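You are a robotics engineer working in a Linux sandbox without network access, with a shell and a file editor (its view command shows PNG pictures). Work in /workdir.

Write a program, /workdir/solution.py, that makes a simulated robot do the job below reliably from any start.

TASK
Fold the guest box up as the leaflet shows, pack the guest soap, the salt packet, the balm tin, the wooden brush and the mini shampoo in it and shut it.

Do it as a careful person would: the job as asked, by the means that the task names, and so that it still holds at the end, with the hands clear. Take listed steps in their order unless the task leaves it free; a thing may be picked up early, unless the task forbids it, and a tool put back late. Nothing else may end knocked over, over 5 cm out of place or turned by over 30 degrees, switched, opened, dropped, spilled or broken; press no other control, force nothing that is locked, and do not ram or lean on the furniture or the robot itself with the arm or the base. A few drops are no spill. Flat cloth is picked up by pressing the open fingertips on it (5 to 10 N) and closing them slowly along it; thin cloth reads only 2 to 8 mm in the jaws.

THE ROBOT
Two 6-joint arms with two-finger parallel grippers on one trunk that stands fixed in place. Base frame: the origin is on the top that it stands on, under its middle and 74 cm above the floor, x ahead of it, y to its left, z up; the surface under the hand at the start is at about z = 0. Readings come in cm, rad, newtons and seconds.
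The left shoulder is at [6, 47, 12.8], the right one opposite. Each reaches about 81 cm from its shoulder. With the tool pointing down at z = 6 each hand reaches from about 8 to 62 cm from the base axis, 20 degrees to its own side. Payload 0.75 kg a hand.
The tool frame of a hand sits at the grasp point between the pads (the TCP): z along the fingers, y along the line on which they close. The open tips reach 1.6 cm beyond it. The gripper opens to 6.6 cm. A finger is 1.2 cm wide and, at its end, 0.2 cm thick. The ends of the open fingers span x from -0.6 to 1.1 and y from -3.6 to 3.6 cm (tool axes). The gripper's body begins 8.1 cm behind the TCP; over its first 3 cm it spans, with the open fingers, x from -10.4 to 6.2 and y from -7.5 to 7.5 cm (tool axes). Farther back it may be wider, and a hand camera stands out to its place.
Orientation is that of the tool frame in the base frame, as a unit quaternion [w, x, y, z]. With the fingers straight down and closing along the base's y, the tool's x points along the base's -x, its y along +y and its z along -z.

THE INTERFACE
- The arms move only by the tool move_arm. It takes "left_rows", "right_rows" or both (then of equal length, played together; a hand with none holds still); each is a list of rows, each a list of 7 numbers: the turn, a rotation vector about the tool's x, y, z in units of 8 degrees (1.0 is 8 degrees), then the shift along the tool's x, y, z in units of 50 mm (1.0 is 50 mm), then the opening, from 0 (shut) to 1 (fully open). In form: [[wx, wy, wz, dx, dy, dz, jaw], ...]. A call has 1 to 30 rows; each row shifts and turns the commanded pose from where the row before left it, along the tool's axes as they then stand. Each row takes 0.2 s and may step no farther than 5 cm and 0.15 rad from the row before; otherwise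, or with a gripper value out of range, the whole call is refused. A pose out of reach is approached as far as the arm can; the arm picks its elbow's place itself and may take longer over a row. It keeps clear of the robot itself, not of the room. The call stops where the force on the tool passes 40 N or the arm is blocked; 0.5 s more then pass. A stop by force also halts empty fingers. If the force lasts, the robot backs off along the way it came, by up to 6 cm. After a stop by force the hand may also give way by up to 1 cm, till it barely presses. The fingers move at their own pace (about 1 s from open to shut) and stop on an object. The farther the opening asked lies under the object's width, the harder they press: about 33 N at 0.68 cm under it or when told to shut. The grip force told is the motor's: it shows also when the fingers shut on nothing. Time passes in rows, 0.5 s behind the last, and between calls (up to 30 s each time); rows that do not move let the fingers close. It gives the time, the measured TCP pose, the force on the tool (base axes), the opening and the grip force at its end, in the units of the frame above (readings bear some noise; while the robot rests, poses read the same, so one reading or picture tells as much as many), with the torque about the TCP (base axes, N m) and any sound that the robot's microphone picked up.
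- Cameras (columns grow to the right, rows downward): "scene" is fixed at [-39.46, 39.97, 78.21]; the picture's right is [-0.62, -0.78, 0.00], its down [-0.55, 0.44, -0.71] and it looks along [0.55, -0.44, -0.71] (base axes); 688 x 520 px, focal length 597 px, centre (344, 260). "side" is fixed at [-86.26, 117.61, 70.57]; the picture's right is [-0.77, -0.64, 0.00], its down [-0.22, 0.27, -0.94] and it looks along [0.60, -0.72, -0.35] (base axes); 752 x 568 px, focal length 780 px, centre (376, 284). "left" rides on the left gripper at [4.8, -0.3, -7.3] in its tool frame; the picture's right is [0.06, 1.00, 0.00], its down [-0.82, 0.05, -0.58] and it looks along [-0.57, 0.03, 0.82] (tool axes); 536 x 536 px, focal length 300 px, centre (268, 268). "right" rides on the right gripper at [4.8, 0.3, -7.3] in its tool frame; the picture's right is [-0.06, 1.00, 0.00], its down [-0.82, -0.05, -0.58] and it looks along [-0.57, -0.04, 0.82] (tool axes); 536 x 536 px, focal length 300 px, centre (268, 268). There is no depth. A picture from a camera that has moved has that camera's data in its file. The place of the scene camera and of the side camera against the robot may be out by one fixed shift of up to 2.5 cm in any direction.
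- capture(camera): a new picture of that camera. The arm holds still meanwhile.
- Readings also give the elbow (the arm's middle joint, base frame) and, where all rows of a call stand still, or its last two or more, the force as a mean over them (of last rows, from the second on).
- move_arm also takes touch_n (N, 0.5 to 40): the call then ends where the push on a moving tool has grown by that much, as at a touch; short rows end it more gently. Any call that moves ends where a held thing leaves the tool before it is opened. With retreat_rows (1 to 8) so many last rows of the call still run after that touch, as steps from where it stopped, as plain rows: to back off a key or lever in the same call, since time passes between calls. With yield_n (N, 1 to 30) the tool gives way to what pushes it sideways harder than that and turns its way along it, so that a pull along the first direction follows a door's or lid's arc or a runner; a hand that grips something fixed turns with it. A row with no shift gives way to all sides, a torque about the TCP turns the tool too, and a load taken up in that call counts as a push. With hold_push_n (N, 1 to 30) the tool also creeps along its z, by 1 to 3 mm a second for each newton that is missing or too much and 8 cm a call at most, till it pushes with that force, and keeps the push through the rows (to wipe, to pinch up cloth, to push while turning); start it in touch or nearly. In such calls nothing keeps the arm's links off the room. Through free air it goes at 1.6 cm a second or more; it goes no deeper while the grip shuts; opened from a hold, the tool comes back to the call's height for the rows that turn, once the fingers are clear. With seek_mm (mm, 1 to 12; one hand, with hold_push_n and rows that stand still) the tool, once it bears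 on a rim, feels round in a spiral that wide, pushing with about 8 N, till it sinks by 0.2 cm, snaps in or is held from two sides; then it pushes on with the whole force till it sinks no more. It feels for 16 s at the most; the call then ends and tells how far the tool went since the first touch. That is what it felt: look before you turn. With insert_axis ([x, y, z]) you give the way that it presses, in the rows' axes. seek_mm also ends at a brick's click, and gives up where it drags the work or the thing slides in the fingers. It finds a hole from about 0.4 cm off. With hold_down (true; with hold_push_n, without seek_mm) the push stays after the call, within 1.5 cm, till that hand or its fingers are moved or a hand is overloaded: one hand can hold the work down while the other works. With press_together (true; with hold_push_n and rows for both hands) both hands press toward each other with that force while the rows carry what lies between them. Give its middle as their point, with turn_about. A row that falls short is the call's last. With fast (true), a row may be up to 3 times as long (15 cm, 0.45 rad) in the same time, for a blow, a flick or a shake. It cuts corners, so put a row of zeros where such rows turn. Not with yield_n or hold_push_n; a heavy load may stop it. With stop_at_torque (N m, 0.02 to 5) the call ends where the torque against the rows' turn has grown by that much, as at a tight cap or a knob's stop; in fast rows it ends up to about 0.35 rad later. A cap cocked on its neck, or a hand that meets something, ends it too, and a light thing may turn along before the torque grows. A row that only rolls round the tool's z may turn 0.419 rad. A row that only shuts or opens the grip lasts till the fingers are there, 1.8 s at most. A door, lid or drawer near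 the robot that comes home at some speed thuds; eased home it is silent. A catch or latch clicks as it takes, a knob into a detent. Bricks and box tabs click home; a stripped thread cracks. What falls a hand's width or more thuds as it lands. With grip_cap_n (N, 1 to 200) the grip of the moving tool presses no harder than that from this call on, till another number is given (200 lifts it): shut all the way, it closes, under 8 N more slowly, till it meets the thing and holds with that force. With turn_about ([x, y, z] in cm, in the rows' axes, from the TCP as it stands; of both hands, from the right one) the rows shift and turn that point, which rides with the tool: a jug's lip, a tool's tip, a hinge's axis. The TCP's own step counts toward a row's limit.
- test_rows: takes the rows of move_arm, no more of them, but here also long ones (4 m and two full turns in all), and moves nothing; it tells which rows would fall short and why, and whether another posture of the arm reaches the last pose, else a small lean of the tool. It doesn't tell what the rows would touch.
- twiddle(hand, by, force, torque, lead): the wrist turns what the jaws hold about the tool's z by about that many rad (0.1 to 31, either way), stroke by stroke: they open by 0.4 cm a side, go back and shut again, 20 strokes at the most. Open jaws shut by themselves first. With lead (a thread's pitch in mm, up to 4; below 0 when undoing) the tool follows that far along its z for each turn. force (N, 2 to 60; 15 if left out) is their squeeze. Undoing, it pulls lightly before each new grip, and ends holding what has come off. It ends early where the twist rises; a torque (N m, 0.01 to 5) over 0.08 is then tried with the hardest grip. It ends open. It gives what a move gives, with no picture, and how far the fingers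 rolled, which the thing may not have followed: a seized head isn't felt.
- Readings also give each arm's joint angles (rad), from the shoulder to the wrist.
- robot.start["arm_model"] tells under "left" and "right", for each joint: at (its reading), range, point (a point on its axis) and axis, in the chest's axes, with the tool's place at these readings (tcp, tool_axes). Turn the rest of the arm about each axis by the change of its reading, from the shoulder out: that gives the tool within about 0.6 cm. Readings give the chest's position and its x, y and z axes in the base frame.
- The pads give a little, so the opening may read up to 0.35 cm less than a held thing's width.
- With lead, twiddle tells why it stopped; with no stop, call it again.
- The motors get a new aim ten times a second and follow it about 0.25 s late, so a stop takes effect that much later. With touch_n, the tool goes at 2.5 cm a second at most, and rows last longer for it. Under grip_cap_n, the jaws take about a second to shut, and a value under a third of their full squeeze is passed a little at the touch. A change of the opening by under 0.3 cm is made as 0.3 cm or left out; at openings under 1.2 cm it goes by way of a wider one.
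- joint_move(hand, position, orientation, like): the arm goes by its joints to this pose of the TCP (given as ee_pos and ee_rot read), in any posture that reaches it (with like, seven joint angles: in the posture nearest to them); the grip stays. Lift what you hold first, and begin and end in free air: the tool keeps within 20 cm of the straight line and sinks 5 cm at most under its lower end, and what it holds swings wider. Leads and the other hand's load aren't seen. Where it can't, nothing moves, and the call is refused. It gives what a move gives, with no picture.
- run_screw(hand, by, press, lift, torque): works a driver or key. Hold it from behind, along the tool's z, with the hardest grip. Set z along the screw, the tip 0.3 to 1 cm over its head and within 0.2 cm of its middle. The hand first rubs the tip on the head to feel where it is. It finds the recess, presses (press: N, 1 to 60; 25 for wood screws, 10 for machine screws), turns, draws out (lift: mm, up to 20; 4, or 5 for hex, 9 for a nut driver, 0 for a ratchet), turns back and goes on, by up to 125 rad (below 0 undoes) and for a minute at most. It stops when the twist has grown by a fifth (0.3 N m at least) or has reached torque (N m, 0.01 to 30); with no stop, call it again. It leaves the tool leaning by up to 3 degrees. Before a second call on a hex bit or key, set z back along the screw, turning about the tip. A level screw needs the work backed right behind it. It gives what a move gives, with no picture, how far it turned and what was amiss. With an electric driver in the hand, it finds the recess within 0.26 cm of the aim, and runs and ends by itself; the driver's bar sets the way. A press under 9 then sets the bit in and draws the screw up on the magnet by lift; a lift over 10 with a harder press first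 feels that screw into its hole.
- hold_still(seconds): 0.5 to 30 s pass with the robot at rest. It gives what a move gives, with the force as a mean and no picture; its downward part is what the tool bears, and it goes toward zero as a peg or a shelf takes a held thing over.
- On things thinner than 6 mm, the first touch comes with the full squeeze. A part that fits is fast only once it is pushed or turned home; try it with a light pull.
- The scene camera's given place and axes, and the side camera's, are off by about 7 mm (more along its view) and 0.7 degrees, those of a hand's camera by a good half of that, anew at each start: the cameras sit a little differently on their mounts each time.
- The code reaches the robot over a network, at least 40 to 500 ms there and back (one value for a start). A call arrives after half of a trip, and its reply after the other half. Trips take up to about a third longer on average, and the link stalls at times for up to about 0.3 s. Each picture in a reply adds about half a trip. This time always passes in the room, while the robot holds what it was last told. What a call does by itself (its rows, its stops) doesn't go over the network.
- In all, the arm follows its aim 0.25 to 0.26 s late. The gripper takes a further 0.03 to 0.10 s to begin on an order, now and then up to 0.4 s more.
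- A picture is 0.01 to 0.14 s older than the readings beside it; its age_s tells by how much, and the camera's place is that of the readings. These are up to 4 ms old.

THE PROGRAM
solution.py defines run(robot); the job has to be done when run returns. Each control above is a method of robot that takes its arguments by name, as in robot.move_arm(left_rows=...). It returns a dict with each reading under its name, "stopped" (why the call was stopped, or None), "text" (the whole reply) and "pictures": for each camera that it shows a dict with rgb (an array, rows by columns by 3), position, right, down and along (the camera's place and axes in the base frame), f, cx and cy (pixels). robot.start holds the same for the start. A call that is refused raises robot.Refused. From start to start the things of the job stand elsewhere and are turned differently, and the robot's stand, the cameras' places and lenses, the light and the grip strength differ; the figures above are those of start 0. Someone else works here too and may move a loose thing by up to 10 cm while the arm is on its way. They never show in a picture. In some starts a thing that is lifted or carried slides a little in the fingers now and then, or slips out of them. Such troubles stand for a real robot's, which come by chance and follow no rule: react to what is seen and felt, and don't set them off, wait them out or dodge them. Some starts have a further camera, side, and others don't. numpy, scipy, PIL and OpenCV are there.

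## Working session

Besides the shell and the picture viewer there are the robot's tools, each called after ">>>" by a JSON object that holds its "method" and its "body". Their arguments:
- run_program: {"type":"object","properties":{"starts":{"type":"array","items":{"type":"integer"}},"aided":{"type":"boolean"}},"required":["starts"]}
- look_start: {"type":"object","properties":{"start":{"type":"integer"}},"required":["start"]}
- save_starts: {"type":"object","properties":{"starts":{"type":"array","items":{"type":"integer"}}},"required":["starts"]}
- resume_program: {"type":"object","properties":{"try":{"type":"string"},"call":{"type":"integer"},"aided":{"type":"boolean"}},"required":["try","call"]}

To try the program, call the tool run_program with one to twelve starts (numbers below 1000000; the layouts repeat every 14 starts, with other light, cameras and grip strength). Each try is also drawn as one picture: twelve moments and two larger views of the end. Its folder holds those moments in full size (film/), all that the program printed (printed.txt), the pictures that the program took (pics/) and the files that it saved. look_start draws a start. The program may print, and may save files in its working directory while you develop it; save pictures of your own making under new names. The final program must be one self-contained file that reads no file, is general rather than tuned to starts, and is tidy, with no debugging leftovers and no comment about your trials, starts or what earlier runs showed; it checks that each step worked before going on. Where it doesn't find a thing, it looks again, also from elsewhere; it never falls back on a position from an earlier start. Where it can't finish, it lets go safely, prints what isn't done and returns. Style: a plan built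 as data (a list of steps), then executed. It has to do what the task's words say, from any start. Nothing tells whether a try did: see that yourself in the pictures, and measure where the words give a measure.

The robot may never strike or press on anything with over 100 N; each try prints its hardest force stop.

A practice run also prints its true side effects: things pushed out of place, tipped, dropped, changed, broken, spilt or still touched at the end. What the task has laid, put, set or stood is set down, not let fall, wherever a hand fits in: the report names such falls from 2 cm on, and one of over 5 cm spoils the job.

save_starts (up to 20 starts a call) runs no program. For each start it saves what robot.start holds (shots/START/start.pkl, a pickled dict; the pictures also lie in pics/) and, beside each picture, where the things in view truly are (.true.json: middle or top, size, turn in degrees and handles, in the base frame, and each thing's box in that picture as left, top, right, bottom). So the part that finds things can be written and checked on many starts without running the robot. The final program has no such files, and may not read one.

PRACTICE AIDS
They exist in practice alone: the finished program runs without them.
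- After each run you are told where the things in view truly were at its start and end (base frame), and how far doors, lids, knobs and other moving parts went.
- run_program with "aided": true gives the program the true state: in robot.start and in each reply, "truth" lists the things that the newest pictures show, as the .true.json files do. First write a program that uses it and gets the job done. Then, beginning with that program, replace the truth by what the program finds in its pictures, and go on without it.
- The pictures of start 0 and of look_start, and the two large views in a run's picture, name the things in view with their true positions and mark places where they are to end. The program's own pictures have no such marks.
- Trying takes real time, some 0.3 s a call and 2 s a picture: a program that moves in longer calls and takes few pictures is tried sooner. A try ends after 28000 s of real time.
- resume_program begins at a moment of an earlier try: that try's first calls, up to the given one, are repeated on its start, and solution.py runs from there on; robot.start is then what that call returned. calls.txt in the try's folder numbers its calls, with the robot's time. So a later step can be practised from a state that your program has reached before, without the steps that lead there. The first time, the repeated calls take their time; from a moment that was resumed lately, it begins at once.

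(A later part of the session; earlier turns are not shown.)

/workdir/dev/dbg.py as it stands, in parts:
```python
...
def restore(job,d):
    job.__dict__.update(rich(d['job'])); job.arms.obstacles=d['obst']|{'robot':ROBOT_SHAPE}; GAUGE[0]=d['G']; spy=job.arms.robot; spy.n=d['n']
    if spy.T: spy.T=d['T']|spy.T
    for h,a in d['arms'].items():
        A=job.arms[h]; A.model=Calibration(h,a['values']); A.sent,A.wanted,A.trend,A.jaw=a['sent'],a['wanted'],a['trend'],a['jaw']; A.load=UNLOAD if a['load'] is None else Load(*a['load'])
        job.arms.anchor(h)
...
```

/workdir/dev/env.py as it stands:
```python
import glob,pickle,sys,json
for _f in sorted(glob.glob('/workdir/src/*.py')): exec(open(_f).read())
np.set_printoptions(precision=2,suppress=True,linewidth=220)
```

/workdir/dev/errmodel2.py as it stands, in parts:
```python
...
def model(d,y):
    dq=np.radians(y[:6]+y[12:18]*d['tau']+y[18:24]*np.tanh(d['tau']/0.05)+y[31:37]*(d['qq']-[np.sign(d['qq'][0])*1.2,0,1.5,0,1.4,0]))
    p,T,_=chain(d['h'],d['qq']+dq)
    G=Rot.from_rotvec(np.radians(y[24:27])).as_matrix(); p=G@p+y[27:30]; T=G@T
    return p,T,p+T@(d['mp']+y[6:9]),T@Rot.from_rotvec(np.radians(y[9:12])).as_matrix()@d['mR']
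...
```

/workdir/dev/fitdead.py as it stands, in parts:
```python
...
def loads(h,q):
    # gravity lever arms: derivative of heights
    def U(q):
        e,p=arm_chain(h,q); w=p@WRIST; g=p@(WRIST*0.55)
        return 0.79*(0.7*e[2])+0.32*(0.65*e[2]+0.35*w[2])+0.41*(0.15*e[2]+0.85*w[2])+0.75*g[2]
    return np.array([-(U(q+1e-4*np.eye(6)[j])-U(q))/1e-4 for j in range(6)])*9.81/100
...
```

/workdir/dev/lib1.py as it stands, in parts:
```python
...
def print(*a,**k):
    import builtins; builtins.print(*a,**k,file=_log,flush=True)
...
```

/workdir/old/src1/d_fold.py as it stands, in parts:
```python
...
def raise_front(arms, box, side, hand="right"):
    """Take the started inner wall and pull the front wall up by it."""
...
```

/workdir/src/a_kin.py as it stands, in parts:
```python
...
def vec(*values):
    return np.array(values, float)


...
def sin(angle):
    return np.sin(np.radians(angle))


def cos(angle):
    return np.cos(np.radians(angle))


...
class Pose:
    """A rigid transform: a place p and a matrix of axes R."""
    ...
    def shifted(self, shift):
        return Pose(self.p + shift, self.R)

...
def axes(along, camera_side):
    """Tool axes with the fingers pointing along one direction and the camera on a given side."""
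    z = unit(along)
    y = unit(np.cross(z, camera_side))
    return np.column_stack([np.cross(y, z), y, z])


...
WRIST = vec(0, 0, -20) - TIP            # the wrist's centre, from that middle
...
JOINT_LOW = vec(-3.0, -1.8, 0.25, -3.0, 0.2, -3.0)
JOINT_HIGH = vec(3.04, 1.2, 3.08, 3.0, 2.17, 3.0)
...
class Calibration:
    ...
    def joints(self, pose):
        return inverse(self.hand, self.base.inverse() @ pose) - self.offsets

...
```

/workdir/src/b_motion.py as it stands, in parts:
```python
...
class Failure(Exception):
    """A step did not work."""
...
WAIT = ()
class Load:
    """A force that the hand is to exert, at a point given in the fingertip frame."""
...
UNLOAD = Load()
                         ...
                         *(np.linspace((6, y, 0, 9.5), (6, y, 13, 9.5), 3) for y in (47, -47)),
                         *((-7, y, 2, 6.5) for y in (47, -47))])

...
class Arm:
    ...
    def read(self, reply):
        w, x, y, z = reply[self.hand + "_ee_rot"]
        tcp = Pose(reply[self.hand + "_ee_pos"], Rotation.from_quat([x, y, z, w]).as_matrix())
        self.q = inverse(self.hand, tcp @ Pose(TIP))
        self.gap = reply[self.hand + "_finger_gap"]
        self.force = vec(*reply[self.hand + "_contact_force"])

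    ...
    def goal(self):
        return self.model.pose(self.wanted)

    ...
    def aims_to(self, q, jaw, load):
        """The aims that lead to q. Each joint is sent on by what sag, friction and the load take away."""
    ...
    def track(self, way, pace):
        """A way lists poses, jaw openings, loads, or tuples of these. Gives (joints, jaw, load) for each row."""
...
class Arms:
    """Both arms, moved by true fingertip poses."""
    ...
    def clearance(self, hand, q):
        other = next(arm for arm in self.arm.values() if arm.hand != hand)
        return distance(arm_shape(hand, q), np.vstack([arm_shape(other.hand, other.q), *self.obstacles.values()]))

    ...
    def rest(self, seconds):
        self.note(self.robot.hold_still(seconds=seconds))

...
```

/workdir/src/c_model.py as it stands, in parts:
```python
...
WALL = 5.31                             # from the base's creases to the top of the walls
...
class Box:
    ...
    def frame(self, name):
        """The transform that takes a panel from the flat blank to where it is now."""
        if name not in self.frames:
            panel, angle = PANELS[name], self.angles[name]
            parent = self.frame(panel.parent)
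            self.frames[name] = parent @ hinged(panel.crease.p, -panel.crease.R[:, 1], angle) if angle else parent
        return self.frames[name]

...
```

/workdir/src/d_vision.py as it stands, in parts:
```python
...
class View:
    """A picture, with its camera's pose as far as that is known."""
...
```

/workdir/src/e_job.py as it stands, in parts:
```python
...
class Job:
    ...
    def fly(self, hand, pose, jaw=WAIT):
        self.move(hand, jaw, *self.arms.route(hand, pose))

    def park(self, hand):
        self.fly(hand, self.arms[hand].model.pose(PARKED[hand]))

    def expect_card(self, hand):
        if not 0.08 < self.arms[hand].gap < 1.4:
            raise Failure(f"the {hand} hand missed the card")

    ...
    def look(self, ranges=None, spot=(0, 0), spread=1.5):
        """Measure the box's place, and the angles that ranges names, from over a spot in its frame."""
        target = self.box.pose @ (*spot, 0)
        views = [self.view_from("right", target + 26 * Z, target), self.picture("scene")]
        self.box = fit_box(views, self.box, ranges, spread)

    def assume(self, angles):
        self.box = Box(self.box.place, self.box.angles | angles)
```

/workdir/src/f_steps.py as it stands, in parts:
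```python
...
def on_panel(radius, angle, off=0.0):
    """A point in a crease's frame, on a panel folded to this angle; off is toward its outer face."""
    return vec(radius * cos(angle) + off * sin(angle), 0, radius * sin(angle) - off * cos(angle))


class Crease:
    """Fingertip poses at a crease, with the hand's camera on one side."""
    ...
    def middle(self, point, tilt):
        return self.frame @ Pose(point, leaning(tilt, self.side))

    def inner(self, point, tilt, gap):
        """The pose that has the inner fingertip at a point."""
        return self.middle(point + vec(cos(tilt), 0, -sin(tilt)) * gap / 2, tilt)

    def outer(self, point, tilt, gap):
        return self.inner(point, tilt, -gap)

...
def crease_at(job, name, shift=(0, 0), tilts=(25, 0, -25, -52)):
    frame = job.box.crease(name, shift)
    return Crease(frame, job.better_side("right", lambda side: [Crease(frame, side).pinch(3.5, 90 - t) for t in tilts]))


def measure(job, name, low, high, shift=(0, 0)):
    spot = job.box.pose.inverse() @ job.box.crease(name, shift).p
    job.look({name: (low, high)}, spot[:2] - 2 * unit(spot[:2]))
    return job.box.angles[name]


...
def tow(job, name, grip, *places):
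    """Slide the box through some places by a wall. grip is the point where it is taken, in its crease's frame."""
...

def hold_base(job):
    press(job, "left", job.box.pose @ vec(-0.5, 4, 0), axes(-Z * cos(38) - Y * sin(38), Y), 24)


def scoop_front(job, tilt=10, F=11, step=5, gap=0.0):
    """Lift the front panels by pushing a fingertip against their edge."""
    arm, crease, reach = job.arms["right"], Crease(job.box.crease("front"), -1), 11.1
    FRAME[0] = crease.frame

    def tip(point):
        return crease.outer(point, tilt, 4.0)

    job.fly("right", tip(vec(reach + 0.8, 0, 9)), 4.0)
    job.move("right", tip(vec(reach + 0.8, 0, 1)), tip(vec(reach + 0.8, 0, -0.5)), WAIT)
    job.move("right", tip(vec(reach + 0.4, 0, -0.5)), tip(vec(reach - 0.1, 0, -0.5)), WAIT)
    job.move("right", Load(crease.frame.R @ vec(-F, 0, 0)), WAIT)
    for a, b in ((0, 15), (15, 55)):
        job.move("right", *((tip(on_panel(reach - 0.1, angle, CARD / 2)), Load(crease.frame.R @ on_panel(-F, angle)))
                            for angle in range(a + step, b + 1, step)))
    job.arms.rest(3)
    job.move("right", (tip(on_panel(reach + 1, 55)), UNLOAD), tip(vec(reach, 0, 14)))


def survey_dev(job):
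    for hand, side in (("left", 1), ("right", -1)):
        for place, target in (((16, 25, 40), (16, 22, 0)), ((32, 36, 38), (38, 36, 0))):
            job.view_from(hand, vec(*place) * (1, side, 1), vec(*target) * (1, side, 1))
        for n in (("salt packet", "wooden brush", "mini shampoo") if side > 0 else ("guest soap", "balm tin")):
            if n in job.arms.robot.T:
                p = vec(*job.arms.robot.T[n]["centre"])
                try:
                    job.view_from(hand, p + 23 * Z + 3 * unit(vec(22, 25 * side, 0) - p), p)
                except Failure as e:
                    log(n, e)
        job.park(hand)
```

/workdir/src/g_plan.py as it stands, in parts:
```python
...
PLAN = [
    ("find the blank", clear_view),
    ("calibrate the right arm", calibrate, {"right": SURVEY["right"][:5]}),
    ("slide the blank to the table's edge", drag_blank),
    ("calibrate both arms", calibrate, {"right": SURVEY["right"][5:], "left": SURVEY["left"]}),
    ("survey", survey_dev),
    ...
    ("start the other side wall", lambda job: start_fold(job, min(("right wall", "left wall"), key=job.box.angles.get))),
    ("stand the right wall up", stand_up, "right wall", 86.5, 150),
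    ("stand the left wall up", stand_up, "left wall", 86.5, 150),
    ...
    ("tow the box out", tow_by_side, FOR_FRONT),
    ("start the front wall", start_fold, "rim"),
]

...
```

>>> {"method": "resume_program", "body": {"try": "084_start2", "call": 181, "aided": true}}

```text
start 2: the program ran to its end; ended at 585 s after 2 calls; force stops 0; side effects: none; picture: runs/085_start2/film.png
truly, at the start (base frame, cm): guest box middle [10.4, -22.3, 0.2], turned 37.0 degrees; guest soap middle [36.4, -51.0, 1.1], turned 17.0 degrees; guest box inside top [10.3, -22.1, 0.3], turned 37.0 degrees; salt packet middle [29.4, 37.9, 1.1], turned -19.0 degrees; balm tin middle [21.6, -50.4, 1.0], turned 171.0 degrees; wooden brush middle [8.1, 33.4, 1.1], turned -156.0 degrees; mini shampoo middle [7.3, 18.3, 1.1], turned -63.0 degrees; guest box leaflet middle [40.2, 0.5, 13.3], turned -94.0 degrees; guest box right back ear middle [13.2, -5.5, 0.2], turned to 0.0 degrees (shut 90.0, open 0.0); guest box right side middle [20.2, -14.9, 0.2], turned to 0.0 degrees (shut 90.0, open 0.0); guest box inner wall middle [21.1, -36.5, 0.2], turned to -0.0 degrees (shut 90.0, open 0.0); guest box wall top middle [19.3, -34.1, 0.2], turned to -0.0 degrees (shut 90.0, open 0.0); guest box right lid wing middle [5.3, 3.3, 0.2], turned to 0.0 degrees (shut 90.0, open 0.0); guest box right front ear middle [27.3, -24.3, 0.2], turned to -0.0 degrees (shut 90.0, open 0.0); guest box front wall middle [17.5, -31.7, 0.2], turned to -0.0 degrees (shut 90.0, open 0.0); guest box back wall middle [3.3, -12.8, 0.2], turned to -0.0 degrees (shut 90.0, open 0.0)
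truly, at the end (base frame, cm): guest box middle [14.6, -16.9, 0.2], turned 13.0 degrees; guest soap middle [36.4, -51.0, 1.1], turned 17.0 degrees; guest box inside top [14.5, -16.8, 0.3], turned 13.0 degrees; salt packet middle [29.4, 37.9, 1.1], turned -19.0 degrees; balm tin middle [21.6, -50.4, 1.0], turned 171.0 degrees; wooden brush middle [8.1, 33.4, 1.1], turned -156.0 degrees; mini shampoo middle [12.3, 22.2, 1.1], turned -17.0 degrees; guest box right side middle [24.1, -14.7, 2.8], turned to 87.7 degrees (shut 90.0, open 0.0); guest box right back ear middle [19.2, -6.8, 2.9], turned to 90.0 degrees (shut 90.0, open 0.0); guest box left back ear middle [5.9, -9.9, 2.9], turned to 90.4 degrees (shut 90.0, open 0.0); guest box left side middle [5.1, -19.2, 2.8], turned to 87.4 degrees (shut 90.0, open 0.0); guest box right front ear middle [23.2, -24.0, 2.9], turned to 89.2 degrees (shut 90.0, open 0.0); guest box left front ear middle [9.9, -27.2, 2.9], turned to 88.7 degrees (shut 90.0, open 0.0); guest box back wall middle [11.9, -5.4, 0.2], turned to 0.0 degrees (shut 90.0, open 0.0); guest box front wall middle [17.3, -28.5, 0.2], turned to 0.5 degrees (shut 90.0, open 0.0); guest box wall top middle [18.0, -31.4, 0.2], turned to 0.0 degrees (shut 90.0, open 0.0)
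truly, parts that move: guest box right back ear turns from 90 (shut) to 0 (open) degrees: 0 at the start, -29.2 to 152.9 on the way, 90 at the end; guest box right side turns from 90 (shut) to 0 (open) degrees: 0 at the start, 0 to 148.6 on the way, 87.7 at the end; guest box inner wall turns from 90 (shut) to 0 (open) degrees: -0 at the start, -0 to -0 on the way, 0 at the end; guest box wall top turns from 90 (shut) to 0 (open) degrees: -0 at the start, -0 to -0 on the way, 0 at the end; guest box right lid wing turns from 90 (shut) to 0 (open) degrees: 0 at the start, 0 to 1 on the way, 0.8 at the end; guest box right front ear turns from 90 (shut) to 0 (open) degrees: -0 at the start, -28.8 to 151.6 on the way, 89.2 at the end; guest box front wall turns from 90 (shut) to 0 (open) degrees: -0 at the start, -0 to 0.9 on the way, 0.5 at the end; guest box back wall turns from 90 (shut) to 0 (open) degrees: -0 at the start, -2.9 to 0.2 on the way, 0 at the end
```

```bash
/workdir/dev/lg 1
```

```text
runs/085_start2/
FAIL 17 ex #183 the left hand has no free way to [ 13.1 -13.3   9.5] | 14.6 -16.9 13.2 LBE=90 LFE=89 LS=87 RBE=90 RFE=89 RS=88
```

```bash
cd /workdir && cat > dev/off.py <<'E'
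exec(open('/workdir/dev/env.py').read())
import os; os.chdir('/workdir/tmp'); exec(open('/workdir/dev/dbg.py').read()); os.chdir('/workdir')
log=print
Arms.move=_move
class Dummy:
    def __init__(s): s.start=pickle.load(open('/workdir/shots/0/start.pkl','rb')); s.T={}; s.n=0
def offline(run,step):
    """A job whose moves are only planned."""
    job=Job(Dummy()); Arms.anchor=lambda s,h,aim=None:None; Arms.rest=lambda s,t:None
    d=pickle.loads(pickle.load(open(f'/workdir/runs/{run}/states.pkl','rb'))[step]); restore(job,d); job.arms.robot.T=d['T']
    for A in job.arms.arm.values(): A.q=A.wanted
    def move(s,ways,pace=3.0,**k):
        for h,w in ways.items():
            A=s[h]; tr=A.track(w,pace); c=[s.clearance(h,q) for q,_,_ in tr]
            for st in tr: A.aims_to(*st)
            A.q=A.wanted; A.gap=max(A.jaw,0.2); Q=np.array([q for q,_,_ in tr])
            if min(c)<0.5 or SHOW: print('  ',h,len(tr),'to',A.goal.p,'clear %.1f'%min(c),'joint margin %.2f'%min((Q-JOINT_LOW).min(),(JOINT_HIGH-Q).min()))
        return True
    Arms.move=move
    return job
SHOW=1
def load_view(run,n):
    m=pickle.load(open(f'/workdir/runs/{run}/meta.pkl','rb'))[n]
    rgb=cv2.imread(f"/workdir/runs/{run}/c{n:03d}_{m['name']}.png")[...,::-1].copy(); R=m['R']
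    v=View(m['name'],dict(rgb=rgb,f=m['f'],cx=m['c'][0],cy=m['c'][1],position=m['p'],right=R[:,0],down=R[:,1],along=R[:,2])); v.meta=m; v.q=m['q']; return v
E
python3 - <<'E'
exec(open('/workdir/dev/off.py').read())
job=offline('084_start2',17)
job.park('right'); hold_base(job); scoop_front(job)
E
```

```text
   right 11 to [ 18.24 -32.14  36.61] clear 12.8 joint margin 0.27
   left 22 to [ 13.1  -13.27   9.54] clear 5.9 joint margin 0.27
   left 6 to [ 13.1  -13.27   0.19] clear 3.3 joint margin 0.16
   left 3 to [ 13.1  -13.27   0.19] clear 3.3 joint margin 0.16
   right 11 to [ 18.82 -35.64   9.5 ] clear 2.3 joint margin 0.27
   right 5 to [ 18.82 -35.64  -0.  ] clear 1.2 joint margin 0.35
   right 3 to [ 18.61 -34.76  -0.  ] clear 1.6 joint margin 0.36
   right 2 to [ 18.61 -34.76  -0.  ] clear 1.9 joint margin 0.36
   right 3 to [ 18.54 -34.43   3.2 ] clear 1.9 joint margin 0.38
   right 8 to [ 17.58 -30.31   9.42] clear 2.0 joint margin 0.45
   right 3 to [ 18.63 -34.86  14.5 ] clear 5.1 joint margin 0.64
```

```bash
cd /workdir && sed -i 's/^def hold_base(job):/def hold_base(job):\n    job.park("right")/' src/f_steps.py && dev/mk 084_start2 17 --loud 18 -x <<'E'
PLAN[17:]=[('hold',hold_base),('ex',scoop_front)]
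E
```

```text
resume 084_start2 call 181
```

>>> {"method": "resume_program", "body": {"try": "084_start2", "call": 181, "aided": true}}

```text
start 2: the program ran to its end; ended at 614 s after 14 calls; force stops 0; side effects: guest box is still touched; picture: runs/086_start2/film.png
truly, at the start (base frame, cm): guest box middle [10.4, -22.3, 0.2], turned 37.0 degrees; guest soap middle [36.4, -51.0, 1.1], turned 17.0 degrees; guest box inside top [10.3, -22.1, 0.3], turned 37.0 degrees; salt packet middle [29.4, 37.9, 1.1], turned -19.0 degrees; balm tin middle [21.6, -50.4, 1.0], turned 171.0 degrees; wooden brush middle [8.1, 33.4, 1.1], turned -156.0 degrees; mini shampoo middle [7.3, 18.3, 1.1], turned -63.0 degrees; guest box leaflet middle [40.2, 0.5, 13.3], turned -94.0 degrees; guest box right back ear middle [13.2, -5.5, 0.2], turned to 0.0 degrees (shut 90.0, open 0.0); guest box right side middle [20.2, -14.9, 0.2], turned to 0.0 degrees (shut 90.0, open 0.0); guest box inner wall middle [21.1, -36.5, 0.2], turned to -0.0 degrees (shut 90.0, open 0.0); guest box wall top middle [19.3, -34.1, 0.2], turned to -0.0 degrees (shut 90.0, open 0.0); guest box right lid wing middle [5.3, 3.3, 0.2], turned to 0.0 degrees (shut 90.0, open 0.0); guest box right front ear middle [27.3, -24.3, 0.2], turned to -0.0 degrees (shut 90.0, open 0.0); guest box front wall middle [17.5, -31.7, 0.2], turned to -0.0 degrees (shut 90.0, open 0.0); guest box back wall middle [3.3, -12.8, 0.2], turned to -0.0 degrees (shut 90.0, open 0.0)
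truly, at the end (base frame, cm): guest box middle [14.6, -17.0, 0.1], turned 13.0 degrees; guest soap middle [36.4, -51.0, 1.1], turned 17.0 degrees; guest box inside top [14.5, -16.8, 0.3], turned 13.0 degrees; salt packet middle [29.4, 37.9, 1.1], turned -19.0 degrees; balm tin middle [21.6, -50.4, 1.0], turned 171.0 degrees; wooden brush middle [8.1, 33.4, 1.1], turned -156.0 degrees; mini shampoo middle [12.3, 22.2, 1.1], turned -17.0 degrees; guest box back wall middle [11.9, -5.5, 0.2], turned to 0.2 degrees (shut 90.0, open 0.0); guest box left back ear middle [5.9, -10.0, 2.9], turned to 90.3 degrees (shut 90.0, open 0.0); guest box right back ear middle [19.2, -6.9, 2.9], turned to 89.9 degrees (shut 90.0, open 0.0); guest box left side middle [5.0, -19.2, 2.8], turned to 87.3 degrees (shut 90.0, open 0.0); guest box right side middle [24.1, -14.8, 2.8], turned to 87.7 degrees (shut 90.0, open 0.0); guest box left front ear middle [9.9, -27.2, 2.9], turned to 88.6 degrees (shut 90.0, open 0.0); guest box right front ear middle [23.2, -24.1, 2.9], turned to 89.2 degrees (shut 90.0, open 0.0); guest box inner wall middle [18.6, -34.3, 0.2], turned to 0.1 degrees (shut 90.0, open 0.0); guest box wall top middle [17.9, -31.4, 0.2], turned to 0.1 degrees (shut 90.0, open 0.0)
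truly, parts that move: guest box right back ear turns from 90 (shut) to 0 (open) degrees: 0 at the start, 0 to 90 on the way, 89.9 at the end; guest box right side turns from 90 (shut) to 0 (open) degrees: 0 at the start, 0 to 87.7 on the way, 87.7 at the end; guest box inner wall turns from 90 (shut) to 0 (open) degrees: -0 at the start, -0 to 6.1 on the way, 0.1 at the end; guest box wall top turns from 90 (shut) to 0 (open) degrees: -0 at the start, -0 to 6.8 on the way, 0.1 at the end; guest box right lid wing turns from 90 (shut) to 0 (open) degrees: 0 at the start, 0 to 0 on the way, 0 at the end; guest box right front ear turns from 90 (shut) to 0 (open) degrees: -0 at the start, -0 to 89.2 on the way, 89.2 at the end; guest box front wall turns from 90 (shut) to 0 (open) degrees: -0 at the start, -0 to 9.4 on the way, 0.1 at the end; guest box back wall turns from 90 (shut) to 0 (open) degrees: -0 at the start, -0 to 0.2 on the way, 0.2 at the end
```

```bash
/workdir/dev/lg 1
```

```text
runs/086_start2/
17 #187 597s hold: d -0.04 0.22 0.36  | 14.6 -17.1 13.2 LBE=90 LFE=89 LS=87 RBE=90 RFE=89 RS=88
  #188 r at 9.9 0.1 9.4 err -0.0 0.1 0.0 F -1 2 0 gap 3.99 0 | 14.6 -17.1 13.2 
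  #189 r at 10.0 0.0 0.2 err 0.1 0.0 0.3 F 3 -3 18 gap 3.98 0 | 14.6 -17.1 13.2 
  #190 r at 9.3 0.1 0.2 err 0.2 0.1 0.3 F 13 -7 17 gap 4.13 4 | 14.6 -17.1 13.2 
  #191 r at 9.1 0.1 0.2 err 0.1 0.1 0.3 F 19 -3 23 gap 4.22 7 | 14.6 -17.1 13.2 
  #192 r at 8.6 0.0 3.1 err -0.1 0.0 0.1 F 5 3 -2 gap 4.07 2 | 14.6 -17.0 13.1 FW=9 IW=6 WT=7
  #193 r at 4.4 -0.4 9.1 err -0.1 -0.4 -0.2 F 2 -2 -1 gap 3.99 0 | 14.6 -17.0 13.1 FW=0 IW=0 WT=0
  #195 r at 9.4 -0.1 14.4 err 0.3 -0.1 0.0 F -1 1 -1 gap 3.99 0 | 14.6 -17.0 13.2 
18 #195 614s ex: d -0.06 0.13 0.38  | 14.6 -17.0 13.2 
```

```bash
cd /workdir && python3 - <<'E'
p='/workdir/src/f_steps.py'; s=open(p).read()
a=s.index('def scoop_front'); b=s.index('def survey_dev')
s=s[:a]+'''def raise_front(job):
    """Push the inner wall's edge up with a fingertip, take it, and pull the front wall up by it."""
    crease, reach = Crease(job.box.crease("front"), -1), 11.1
    FRAME[0] = crease.frame

    def tip(x, z, tilt=10):
        return crease.outer(vec(x, 0, z), tilt, 4.0)

    def pinch(front, bent, tilt=30, radius=3.4):
        point = on_panel(WALL, front) + on_panel(0.67, front + bent / 2) + on_panel(radius, front + bent)
        return crease.middle(point, min(tilt, 90 - front - bent))

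    job.fly("right", tip(reach + 0.8, 9), 4.0)
    job.move("right", tip(reach + 0.8, 1), tip(reach + 0.8, -0.4), WAIT, tip(reach + 0.4, -0.4), tip(reach - 0.1, -0.4),
             Load(crease.frame.R @ (-11 * X)), WAIT)
    job.move("right", tip(reach - 0.2, 1.0), tip(reach - 0.7, 2.1), tip(reach - 1.5, 2.4, 15))
    job.move("right", (tip(8.6, 2.6, 22), UNLOAD), tip(7.6, 3.0, 30))
    job.move("right", (pinch(10, 46), 2.0), WAIT, (pinch(18, 40), 0.0), WAIT, WAIT)
    job.expect_card("right")
    job.move("right", *(pinch(front, 32 - (front - 30) / 6) for front in range(30, 91, 5)))
    job.arms.rest(4)
    job.move("right", *(pinch(front, 22) for front in range(85, 54, -5)), 3.0, WAIT, WAIT, pinch(55, 22, radius=7))


def roll_over(job):
    """Push the inner wall over the ears and down, then squeeze it against the front wall."""
    crease = Crease(job.box.crease("front"), -1)

    def tip(x, z, tilt=25, gap=2.6):
        return crease.inner(vec(x, 0, z), tilt, gap), gap

    job.move("right", 2.6, tip(7.5, 12), tip(7.5, 6))
    job.move("right", tip(4, 6.5), tip(1, 7.1), tip(-0.6, 7.1), tip(-1.3, 6.8), pace=1.5)
    job.move("right", tip(-1.8, 6.2), tip(-2.1, 5.5, 25, 2.9), tip(-2.3, 4.8, 25, 3.2), tip(-2.5, 4.1, 20, 3.2),
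             tip(-2.7, 3.2, 10, 3.2), tip(-2.8, 2.2, 0, 3.2), tip(-2.9, 0.9, 0, 3.2), WAIT, pace=1.0)
    job.move("right", tip(-2.3, 1.1, 0, 2.5), WAIT, tip(-1.8, 1.2, 0, 2.0), WAIT, tip(-1.3, 1.3, 0, 1.4), WAIT,
             tip(-0.33, 1.3, 0, 0.0), WAIT, WAIT, WAIT)
    job.move("right", tip(-0.33, 0.8, 0, 0.0), WAIT, WAIT)
    job.move("right", 5.0, WAIT, WAIT, WAIT, crease.middle((-0.33, 0, 9), 0))


def lock_front(job):
    """Press on the front wall's top till its tabs click into the base."""
    top = job.box.pose @ Pose((0, -8.7, 5.75), axes(-Z, Y))
    job.fly("right", top.shifted(3 * Z), 3.0)
    job.move("right", top.shifted(0.6 * Z), top.shifted(-0.2 * Z), WAIT, Load(-10 * Z), WAIT, Load(-20 * Z), WAIT, Load(-28 * Z), WAIT)
    job.arms.rest(4)
    job.move("right", UNLOAD, top.shifted(8 * Z))


'''+s[b:]
open(p,'w').write(s)
p='/workdir/src/g_plan.py'; s=open(p).read()
s=s.replace('''    ("start the front wall", start_fold, "rim"),
''','''    ("hold the base down", hold_base),
    ("raise the front wall", raise_front),
    ("roll the inner wall over", roll_over),
    ("let go of the base", let_go_of_flap),
    ("lock the front wall", lock_front),
''')
open(p,'w').write(s)
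E
dev/mk 086_start2 18 --loud 18,19,21
```

```text
resume 086_start2 call 187
```

>>> {"method": "resume_program", "body": {"try": "086_start2", "call": 187, "aided": true}}

```text
start 2: the program ran to its end; ended at 657 s after 22 calls; force stops 0; side effects: none; picture: runs/087_start2/film.png
truly, at the start (base frame, cm): guest box middle [10.4, -22.3, 0.2], turned 37.0 degrees; guest soap middle [36.4, -51.0, 1.1], turned 17.0 degrees; guest box inside top [10.3, -22.1, 0.3], turned 37.0 degrees; salt packet middle [29.4, 37.9, 1.1], turned -19.0 degrees; balm tin middle [21.6, -50.4, 1.0], turned 171.0 degrees; wooden brush middle [8.1, 33.4, 1.1], turned -156.0 degrees; mini shampoo middle [7.3, 18.3, 1.1], turned -63.0 degrees; guest box leaflet middle [40.2, 0.5, 13.3], turned -94.0 degrees; guest box right back ear middle [13.2, -5.5, 0.2], turned to 0.0 degrees (shut 90.0, open 0.0); guest box right side middle [20.2, -14.9, 0.2], turned to 0.0 degrees (shut 90.0, open 0.0); guest box inner wall middle [21.1, -36.5, 0.2], turned to -0.0 degrees (shut 90.0, open 0.0); guest box wall top middle [19.3, -34.1, 0.2], turned to -0.0 degrees (shut 90.0, open 0.0); guest box right lid wing middle [5.3, 3.3, 0.2], turned to 0.0 degrees (shut 90.0, open 0.0); guest box right front ear middle [27.3, -24.3, 0.2], turned to -0.0 degrees (shut 90.0, open 0.0); guest box front wall middle [17.5, -31.7, 0.2], turned to -0.0 degrees (shut 90.0, open 0.0); guest box back wall middle [3.3, -12.8, 0.2], turned to -0.0 degrees (shut 90.0, open 0.0)
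truly, at the end (base frame, cm): guest box middle [14.6, -16.9, 0.2], turned 14.0 degrees; guest soap middle [36.4, -51.0, 1.1], turned 17.0 degrees; guest box inside top [14.6, -16.8, 0.3], turned 14.0 degrees; salt packet middle [29.4, 37.9, 1.1], turned -19.0 degrees; balm tin middle [21.6, -50.4, 1.0], turned 171.0 degrees; wooden brush middle [8.1, 33.4, 1.1], turned -156.0 degrees; mini shampoo middle [12.3, 22.3, 1.1], turned -16.0 degrees; guest box wall top middle [16.7, -25.6, 5.4], turned to 91.9 degrees (shut 90.0, open 0.0); guest box inner wall middle [16.6, -25.2, 2.8], turned to 87.3 degrees (shut 90.0, open 0.0); guest box front wall middle [16.8, -25.9, 2.8], turned to 89.5 degrees (shut 90.0, open 0.0); guest box left front ear middle [10.1, -27.1, 2.8], turned to 89.6 degrees (shut 90.0, open 0.0); guest box right front ear middle [23.3, -24.0, 2.8], turned to 89.6 degrees (shut 90.0, open 0.0); guest box left side middle [5.2, -19.2, 2.8], turned to 89.4 degrees (shut 90.0, open 0.0); guest box right side middle [24.0, -14.7, 2.8], turned to 89.4 degrees (shut 90.0, open 0.0); guest box left back ear middle [6.0, -10.0, 2.8], turned to 90.3 degrees (shut 90.0, open 0.0); guest box right back ear middle [19.1, -6.8, 2.8], turned to 89.9 degrees (shut 90.0, open 0.0)
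truly, parts that move: guest box right back ear turns from 90 (shut) to 0 (open) degrees: 0 at the start, 0 to 90 on the way, 89.9 at the end; guest box right side turns from 90 (shut) to 0 (open) degrees: 0 at the start, 0 to 89.4 on the way, 89.4 at the end; guest box inner wall turns from 90 (shut) to 0 (open) degrees: -0 at the start, -0 to 109.9 on the way, 87.3 at the end; guest box wall top turns from 90 (shut) to 0 (open) degrees: -0 at the start, -0 to 97 on the way, 91.9 at the end; guest box right lid wing turns from 90 (shut) to 0 (open) degrees: 0 at the start, 0 to 0 on the way, 0 at the end; guest box right front ear turns from 90 (shut) to 0 (open) degrees: -0 at the start, -0 to 100.2 on the way, 89.6 at the end; guest box front wall turns from 90 (shut) to 0 (open) degrees: -0 at the start, -0 to 90.9 on the way, 89.5 at the end; guest box back wall turns from 90 (shut) to 0 (open) degrees: -0 at the start, -0 to 2.6 on the way, 0.1 at the end
```

```bash
/workdir/dev/lg 1
```

```text
runs/087_start2/
  #190 r at 9.9 0.1 9.4 err -0.0 0.1 0.0 F -1 3 -0 gap 3.99 0 | 14.6 -17.1 13.3 LBE=90 LS=87 RBE=90 RFE=89 RS=88
  #191 r at 9.1 0.1 0.2 err 0.0 0.1 0.3 F 8 -0 3 gap 4.13 4 | 14.6 -17.0 13.2 
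  #192 r at 7.7 -0.0 3.1 err 0.0 -0.0 0.1 F 10 4 2 gap 4.19 5 | 14.6 -17.0 13.0 IW=22 LFE=89 WT=18
  #193 r at 6.0 -0.2 3.9 err 0.1 -0.2 -0.1 F 3 -1 -1 gap 4.06 1 | 14.6 -17.0 13.3 FW=15 IW=17 WT=14
  #194 r at 7.1 -0.4 4.9 err -0.2 -0.4 0.0 F -8 1 -9 gap 0.22 30 | 14.6 -17.0 13.0 FW=23 IW=19
  #195 r at -0.5 -0.1 9.5 err 0.9 -0.1 0.3 F 33 -10 6 gap 0.2 30 | 14.6 -17.0 13.5 tilt 2 BW=2 FW=83 IW=14 WT=10
  #197 r at 5.0 -0.1 11.6 err 0.1 -0.1 -0.2 F -1 -0 -3 gap 2.99 0 | 14.7 -16.9 13.8 BW=0 FW=44 IW=7 WT=5
18 #197 622s raise the front wall: d -0.18 0.05 -0.23 FW-44 IW-7 WT-5 | 14.7 -16.9 13.8 
  #198 r at 8.7 -0.1 5.5 err 0.0 -0.1 0.1 F -1 -0 2 gap 2.59 0 | 14.7 -16.9 13.8 
  #199 r at 0.2 0.1 6.3 err 0.4 0.1 0.1 F 11 -5 4 gap 2.48 0 | 14.7 -16.9 13.8 FW=91 IW=17 LFE=100 RFE=100 WT=21
  #200 r at -1.4 0.1 0.9 err -0.1 0.1 0.0 F 2 0 7 gap 3.09 4 | 14.7 -16.9 13.8 FW=89 IW=57 LFE=90 LS=90 RFE=90 WT=97
  #201 r at -0.3 0.0 1.2 err -0.0 0.0 -0.1 F -7 5 -5 gap 0.82 26 | 14.7 -16.9 13.6 FW=90 IW=110 WT=70
  #202 r at -0.4 0.0 1.0 err -0.0 0.0 0.2 F 5 -7 24 gap 0.83 27 | 14.7 -16.9 13.6 IW=104 WT=76
  #203 r at -0.4 0.1 8.7 err -0.1 0.1 -0.3 F -0 -0 -2 gap 4.98 0 | 14.7 -16.9 13.6 IW=102
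19 #203 637s roll the inner wall over: d -0.15 0.05 -0.07 FW-90 IW-102 LS-2 WT-77 | 14.7 -16.9 13.6 
20 #205 644s let go of the base: d -0.15 0.02 0.07 FW-90 IW-102 LS-2 WT-77 | 14.7 -16.9 13.5 RS=89
  #206 r at -0.5 0.0 8.6 err -0.1 0.0 -0.0 F -1 2 1 gap 2.98 0 | 14.7 -16.9 13.5 
   !! #207 ['heard: click, click']
  #207 r at -0.5 0.1 5.4 err -0.1 0.1 0.0 F -4 3 24 gap 2.95 0 | 14.7 -16.9 13.5 tilt 1 IW=90 WT=89
  #209 r at -0.7 -0.1 13.4 err -0.2 -0.1 -0.2 F -0 0 -2 gap 2.98 0 | 14.6 -17.0 13.5 IW=87 WT=92
21 #209 657s lock the front wall: d -0.08 0.08 0.04 FW-90 IW-87 LS-2 WT-92 | 14.6 -17.0 13.5 
```

```bash
cd /workdir && python3 - <<'E'
p='/workdir/src/f_steps.py'; s=open(p).read()
s=s.replace("for front in range(30, 91, 5)))","for front in range(30, 81, 5)))").replace("for front in range(85, 54, -5))","for front in range(75, 54, -5))")
s=s.replace('''    job.move("right", UNLOAD, top.shifted(8 * Z))
''','''    job.move("right", UNLOAD, top.shifted(8 * Z))
    job.assume(dict.fromkeys(("front", "rim", "inner", "left wall", "right wall", "left front ear", "right front ear"), 90))
    if measure(job, "front", 40, 95) < 84:
        raise Failure("the front wall does not stay up")
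    job.assume({"front": 90})


def tow_by_front(job, *places):
    tow(job, "front", vec(-0.33, 0, 2.8), *places)


def shut_lid(job):
    box, gap = job.box.pose, 6.5
    FRAME[0] = box
    crease = Crease(job.box.crease("back", (-1, 0)), 1)
    steady = box @ Pose((3.0, -8.82, 3.2), axes(-Z * cos(40) - X * sin(40), X))

    def under(angle):
        tilt = np.clip(125 - angle, 0, 50)
        back = min(angle * 0.8 if angle < 50 else angle - 10, 90)
        tip = on_panel(5.33, back) + on_panel(17.44, angle, 0.15) - on_panel(2.2, max(angle, 90 - tilt))
        return crease.outer(tip, tilt, gap)

    def over(angle, out, down):
        slope = angle + np.degrees(np.arcsin((down + 0.2) / gap))
        return crease.inner(5.33 * Z + on_panel(17.29 + out, angle, -down), 180 - slope, gap)

    job.fly("right", crease.outer(vec(27.5, 0, 9), 20, gap), gap)
    job.fly("left", steady.shifted(7 * Z), 4.0)
    job.move("left", steady, 0.0, WAIT, WAIT)
    job.move("right", crease.outer(vec(27.5, 0, 2), 40, gap), crease.outer(vec(24.5, 0, -1), 50, gap), *map(under, range(0, 121, 5)))
    job.arms.rest(4)
    job.move("left", 3.0, WAIT, WAIT, steady @ Pose(-12 * Z))
    job.move("right", *map(under, range(125, 146, 5)), over(156, 2.6, 2.3))
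    along, back = -Z * cos(30) - X * sin(30), box.R @ Y
    stop = box @ Pose((0.5, 10.4, 4.0), axes(along, X))
    way = [box @ Pose(p, axes(along, Y)) for p in ((21, -4, 12), (17, 4, 10), (10, 6, 9.5), (3, 9, 9))]
    job.move("left", 0.0, *way, stop.shifted(0.8 * back + 3 * Z), stop.shifted(0.8 * back), stop, WAIT)
    for out, force in ((0.8, 0), (0.1, 3), (-0.5, 5)):
        job.arms.move({"right": [over(156, out + 0.3, 2.3), (over(156, out, 2.3), Load(force * back)), WAIT],
                       "left": [Load(-force * back)]})
    for angle in (162, 167, 171):
        job.move("right", over(angle - 2, -0.5, 2.3), over(angle, -0.5, 2.3), WAIT)
    job.arms.move({"right": [(over(171, 0.6, 2.2), UNLOAD), over(172, 0.8, 1.5), WAIT], "left": [UNLOAD]})
    job.move("left", stop.shifted(0.8 * back), stop.shifted(0.8 * back + 3 * Z), *way[:0:-1])
    job.move("right", over(174, 0.7, 0.8), over(177, 0.7, 0.0), WAIT)
    job.move("right", over(180, 0.7, -0.2), over(181, 0.7, -0.4), WAIT)
    job.move("right", over(182, 0.7, -0.6), WAIT)
    job.arms.rest(8)
    job.move("right", job.arms["right"].goal.shifted(12 * Z))
    job.park("left")
    job.assume({"back": 90, "lid": 90, "flap": 88})
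    job.look({"lid": (40, 95)})
    job.park("right")
''')
open(p,'w').write(s)
p='/workdir/src/g_plan.py'; s=open(p).read()
s=s.replace('''lock_front),
''','''lock_front),
    ("turn the lid out over the table's edge", tow_by_front, (13, -17, 30), (13, -17, 75), (14.5, -23, 90)),
    ("fold the right wing", fold_overhanging, "right wing", 120, (0, 4)),
    ("stand the right wing up", stand_up, "right wing", 88, 157, (0, -2)),
    ("tow the box to the left", tow_by_front, (14.5, -15, 90)),
    ("fold the left wing", fold_overhanging, "left wing", 120, (0, 4)),
    ("stand the left wing up", stand_up, "left wing", 88, 157, (0, -2)),
    ("fold the flap", fold_overhanging, "flap", 130, (-4, 0)),
    ("tow the box to the middle", tow_by_front, (14.7, -18.7, 90)),
    ("shut the lid", shut_lid),
''').replace('86.5, 150','85.5, 156')
open(p,'w').write(s)
E
dev/mk 087_start2 21 --loud 30
```

```text
resume 087_start2 call 205
```

>>> {"method": "resume_program", "body": {"try": "087_start2", "call": 205, "aided": true}}

```text
start 2: the program ran to its end; ended at 777 s after 41 calls; force stops 0; side effects: none; picture: runs/088_start2/film.png
truly, at the start (base frame, cm): guest box middle [10.4, -22.3, 0.2], turned 37.0 degrees; guest soap middle [36.4, -51.0, 1.1], turned 17.0 degrees; guest box inside top [10.3, -22.1, 0.3], turned 37.0 degrees; salt packet middle [29.4, 37.9, 1.1], turned -19.0 degrees; balm tin middle [21.6, -50.4, 1.0], turned 171.0 degrees; wooden brush middle [8.1, 33.4, 1.1], turned -156.0 degrees; mini shampoo middle [7.3, 18.3, 1.1], turned -63.0 degrees; guest box leaflet middle [40.2, 0.5, 13.3], turned -94.0 degrees; guest box right back ear middle [13.2, -5.5, 0.2], turned to 0.0 degrees (shut 90.0, open 0.0); guest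 box right side middle [20.2, -14.9, 0.2], turned to 0.0 degrees (shut 90.0, open 0.0); guest box inner wall middle [21.1, -36.5, 0.2], turned to -0.0 degrees (shut 90.0, open 0.0); guest box wall top middle [19.3, -34.1, 0.2], turned to -0.0 degrees (shut 90.0, open 0.0); guest box right lid wing middle [5.3, 3.3, 0.2], turned to 0.0 degrees (shut 90.0, open 0.0); guest box right front ear middle [27.3, -24.3, 0.2], turned to -0.0 degrees (shut 90.0, open 0.0); guest box front wall middle [17.5, -31.7, 0.2], turned to -0.0 degrees (shut 90.0, open 0.0); guest box back wall middle [3.3, -12.8, 0.2], turned to -0.0 degrees (shut 90.0, open 0.0)
truly, at the end (base frame, cm): guest box middle [14.6, -15.1, 0.2], turned 91.0 degrees; guest soap middle [36.4, -51.0, 1.1], turned 17.0 degrees; guest box inside top [14.5, -15.1, 0.3], turned 91.0 degrees; salt packet middle [29.4, 37.9, 1.1], turned -19.0 degrees; balm tin middle [21.6, -50.4, 1.0], turned 171.0 degrees; wooden brush middle [8.1, 33.4, 1.1], turned -156.0 degrees; mini shampoo middle [12.3, 22.3, 1.1], turned -16.0 degrees; guest box left lid wing middle [-8.7, -26.7, 0.2], turned to 1.3 degrees (shut 90.0, open 0.0); guest box lid middle [-8.5, -15.4, 0.2], turned to -0.0 degrees (shut 90.0, open 0.0); guest box lid flap middle [-19.3, -15.5, 0.2], turned to 0.0 degrees (shut 90.0, open 0.0); guest box left back ear middle [5.9, -21.9, 2.8], turned to 90.1 degrees (shut 90.0, open 0.0); guest box back wall middle [2.8, -15.2, 0.2], turned to 0.0 degrees (shut 90.0, open 0.0); guest box right lid wing middle [-9.0, -6.2, 2.2], turned to 90.1 degrees (shut 90.0, open 0.0); guest box left side middle [14.7, -24.8, 2.8], turned to 89.3 degrees (shut 90.0, open 0.0); guest box right back ear middle [5.7, -8.4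, 2.8], turned to 89.7 degrees (shut 90.0, open 0.0); guest box right side middle [14.5, -5.4, 2.8], turned to 89.3 degrees (shut 90.0, open 0.0)
truly, parts that move: guest box right back ear turns from 90 (shut) to 0 (open) degrees: 0 at the start, 0 to 89.9 on the way, 89.7 at the end; guest box right side turns from 90 (shut) to 0 (open) degrees: 0 at the start, 0 to 89.4 on the way, 89.3 at the end; guest box inner wall turns from 90 (shut) to 0 (open) degrees: -0 at the start, -0 to 109.9 on the way, 89.9 at the end; guest box wall top turns from 90 (shut) to 0 (open) degrees: -0 at the start, -0 to 97 on the way, 89.3 at the end; guest box right lid wing turns from 90 (shut) to 0 (open) degrees: 0 at the start, 0 to 157.8 on the way, 90.1 at the end; guest box right front ear turns from 90 (shut) to 0 (open) degrees: -0 at the start, -0 to 100.2 on the way, 89.6 at the end; guest box front wall turns from 90 (shut) to 0 (open) degrees: -0 at the start, -0 to 90.9 on the way, 89.5 at the end; guest box back wall turns from 90 (shut) to 0 (open) degrees: -0 at the start, -1.2 to 2.6 on the way, 0 at the end
```

```bash
/workdir/dev/lg 1
```

```text
runs/088_start2/
   !! #209 ['heard: click, click']
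21 #214 662s lock the front wall: d 0.00 -0.51 0.40 IW+2 WT-2 | 14.6 -17.0 13.5 FW=90 IW=88 LBE=90 LFE=90 LS=89 RBE=90 RFE=90 RS=89 WT=92
22 #221 687s turn the lid out over the : d 0.03 0.06 0.48  | 14.6 -22.7 89.5 IW=89 WT=90
23 #230 720s fold the right wing: d -0.07 -0.10 0.07  | 15.0 -22.7 90.3 LW=1 RW=68
   stand 157 d 0.11 -0.03 0.64  | 15.5 -23.8 90.7 RW=90
24 #238 747s stand the right wing up: d 0.11 -0.03 0.64  | 15.5 -23.8 90.7 
25 #244 766s tow the box to the left: d 0.00 0.09 0.38  | 14.6 -15.1 90.6 
   !! #246 ["right hand out of reach, approached as far as the arm can: row 4 (row 4: the arm would meet the robot's body; short by 1.6 cm and 0.07 rad)"]
  #246 r at -12.3 -29.2 3.8 err 0.0 0.0 0.0 F -0 -0 2 gap 4.3 0 | 14.6 -15.1 90.7 
FAIL 26 fold the left wing #246 the right arm was stopped | 14.6 -15.1 90.7 
```

```bash
cd /workdir && python3 - <<'E'
exec(open('/workdir/dev/off.py').read())
job=offline('088_start2',26)
for sh in (4,6):
  c=crease_at(job,'left wing',(0,sh),(45,20,0,-30)); print(c.side)
  for side in (1,-1):
    c.side=side
    for p in (c.middle((4.48,0,9),10),c.middle((4.48,0,2),30),c.pinch(2.6,45),c.pinch(2.6,120)):
        q=job.arms['right'].model.joints(p); print(sh,side,p.p,q,round(job.arms.clearance('right',q),1), p@WRIST)
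E
```

```text
1
4 1 [-12.36 -29.16   9.15] [ 2.49 -0.32  2.33 -0.13  1.03 -0.57] 9.8 [-12.68 -32.91  30.42]
4 1 [-12.36 -29.16   2.15] [ 2.77 -0.19  2.62 -0.79  0.69  0.28] 2.0 [-12.62 -39.96  20.86]
4 1 [-12.39 -26.52   1.99] [ 2.86 -0.06  2.68 -1.27  0.78  0.82] 1.9 [-12.6  -41.79  17.26]
4 1 [-12.42 -23.38   2.4 ] [ 2.06  0.33  1.89  0.27  1.39 -1.16] 8.2 [-12.86 -12.58  21.11]
4 -1 [-12.36 -29.16   9.15] [ 2.47 -0.34  2.35 -0.13  1.03  2.55] 7.5 [-11.98 -32.91  30.42]
4 -1 [-12.36 -29.16   2.15] [ 2.76 -0.22  2.64 -0.79  0.68 -2.87] 1.5 [-11.92 -39.96  20.86]
4 -1 [-12.39 -26.52   1.99] [ 2.85 -0.08  2.7  -1.28  0.77 -2.32] 1.4 [-11.9  -41.79  17.26]
4 -1 [-12.42 -23.38   2.4 ] [2.05 0.32 1.91 0.26 1.39 1.96] 7.8 [-12.16 -12.58  21.11]
1
6 1 [-14.36 -29.18   9.15] [ 2.54 -0.26  2.28 -0.14  1.03 -0.51] 10.4 [-14.68 -32.93  30.42]
6 1 [-14.36 -29.18   2.15] [ 2.81 -0.13  2.56 -0.78  0.71  0.3 ] 3.1 [-14.62 -39.98  20.86]
6 1 [-14.39 -26.54   1.99] [ 2.89 -0.01  2.61 -1.24  0.8   0.8 ] 3.0 [-14.6  -41.81  17.26]
6 1 [-14.42 -23.4    2.4 ] [ 2.11  0.36  1.85  0.29  1.4  -1.13] 9.2 [-14.86 -12.6   21.11]
6 -1 [-14.36 -29.18   9.15] [ 2.52 -0.28  2.3  -0.14  1.03  2.61] 8.5 [-13.98 -32.92  30.42]
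6 -1 [-14.36 -29.18   2.15] [ 2.8  -0.16  2.58 -0.78  0.7  -2.85] 2.9 [-13.92 -39.97  20.86]
6 -1 [-14.39 -26.54   1.99] [ 2.88 -0.03  2.63 -1.25  0.79 -2.33] 2.8 [-13.9  -41.81  17.26]
6 -1 [-14.42 -23.4    2.4 ] [2.09 0.35 1.87 0.28 1.4  2.  ] 8.8 [-14.16 -12.59  21.11]
```

```bash
cd /workdir && sed -i 's/(14.5, -23, 90)/(13, -23, 90)/; s/(14.5, -15, 90)/(12.5, -15, 90)/; s/120, (0, 4))/120, (0, 5))/; s/88, 157, (0, -2)/88, 159, (0, -2)/' src/g_plan.py && sed -i 's/\*((-7, y, 2, 6.5) for/*((-7, y, 3, 8) for/' src/b_motion.py && dev/mk 088_start2 25 --loud 30
```

```text
resume 088_start2 call 238
```

>>> {"method": "resume_program", "body": {"try": "088_start2", "call": 238, "aided": true}}

```text
start 2: the program ran to its end; ended at 910 s after 46 calls; force stops 1, the hardest at 62 N; side effects: guest box lid is still touched; guest box flap is still touched; picture: runs/089_start2/film.png
truly, at the start (base frame, cm): guest box middle [10.4, -22.3, 0.2], turned 37.0 degrees; guest soap middle [36.4, -51.0, 1.1], turned 17.0 degrees; guest box inside top [10.3, -22.1, 0.3], turned 37.0 degrees; salt packet middle [29.4, 37.9, 1.1], turned -19.0 degrees; balm tin middle [21.6, -50.4, 1.0], turned 171.0 degrees; wooden brush middle [8.1, 33.4, 1.1], turned -156.0 degrees; mini shampoo middle [7.3, 18.3, 1.1], turned -63.0 degrees; guest box leaflet middle [40.2, 0.5, 13.3], turned -94.0 degrees; guest box right back ear middle [13.2, -5.5, 0.2], turned to 0.0 degrees (shut 90.0, open 0.0); guest box right side middle [20.2, -14.9, 0.2], turned to 0.0 degrees (shut 90.0, open 0.0); guest box inner wall middle [21.1, -36.5, 0.2], turned to -0.0 degrees (shut 90.0, open 0.0); guest box wall top middle [19.3, -34.1, 0.2], turned to -0.0 degrees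 (shut 90.0, open 0.0); guest box right lid wing middle [5.3, 3.3, 0.2], turned to 0.0 degrees (shut 90.0, open 0.0); guest box right front ear middle [27.3, -24.3, 0.2], turned to -0.0 degrees (shut 90.0, open 0.0); guest box front wall middle [17.5, -31.7, 0.2], turned to -0.0 degrees (shut 90.0, open 0.0); guest box back wall middle [3.3, -12.8, 0.2], turned to -0.0 degrees (shut 90.0, open 0.0)
truly, at the end (base frame, cm): guest box middle [19.3, -17.7, 0.2], turned 96.0 degrees; guest soap middle [36.4, -51.0, 1.1], turned 17.0 degrees; guest box inside top [19.1, -17.8, 0.3], turned 96.0 degrees; salt packet middle [29.4, 37.9, 1.1], turned -19.0 degrees; balm tin middle [21.6, -50.4, 1.0], turned 171.0 degrees; wooden brush middle [8.1, 33.4, 1.1], turned -156.0 degrees; mini shampoo middle [12.3, 22.3, 1.1], turned -16.0 degrees; guest box lid flap middle [21.2, -17.6, 20.1], turned to 65.8 degrees (shut 90.0, open 0.0); guest box lid middle [14.6, -18.2, 12.9], turned to 30.4 degrees (shut 90.0, open 0.0); guest box right lid wing middle [15.7, -8.8, 12.1], turned to 90.1 degrees (shut 90.0, open 0.0); guest box left lid wing middle [17.4, -27.1, 12.1], turned to 92.9 degrees (shut 90.0, open 0.0); guest box right front ear middle [27.4, -10.2, 2.8], turned to 89.6 degrees (shut 90.0, open 0.0); guest box right side middle [18.3, -8.1, 2.8], turned to 89.3 degrees (shut 90.0, open 0.0); guest box wall top middle [28.1, -16.9, 5.5], turned to 87.0 degrees (shut 90.0, open 0.0); guest box inner wall middle [27.7, -16.9, 2.9], turned to 92.3 degrees (shut 90.0, open 0.0); guest box left side middle [20.2, -27.4, 2.8], turned to 89.2 degrees (shut 90.0, open 0.0)
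truly, parts that move: guest box right back ear turns from 90 (shut) to 0 (open) degrees: 0 at the start, 0 to 89.9 on the way, 89.5 at the end; guest box right side turns from 90 (shut) to 0 (open) degrees: 0 at the start, 0 to 89.4 on the way, 89.3 at the end; guest box inner wall turns from 90 (shut) to 0 (open) degrees: -0 at the start, -0 to 102.3 on the way, 92.3 at the end; guest box wall top turns from 90 (shut) to 0 (open) degrees: -0 at the start, -0 to 91.7 on the way, 87 at the end; guest box right lid wing turns from 90 (shut) to 0 (open) degrees: 0 at the start, 0 to 157.8 on the way, 90.1 at the end; guest box right front ear turns from 90 (shut) to 0 (open) degrees: -0 at the start, -0 to 89.6 on the way, 89.6 at the end; guest box front wall turns from 90 (shut) to 0 (open) degrees: -0 at the start, -0 to 90 on the way, 89.5 at the end; guest box back wall turns from 90 (shut) to 0 (open) degrees: -0 at the start, -1.2 to 0.2 on the way, -0.1 at the end
```

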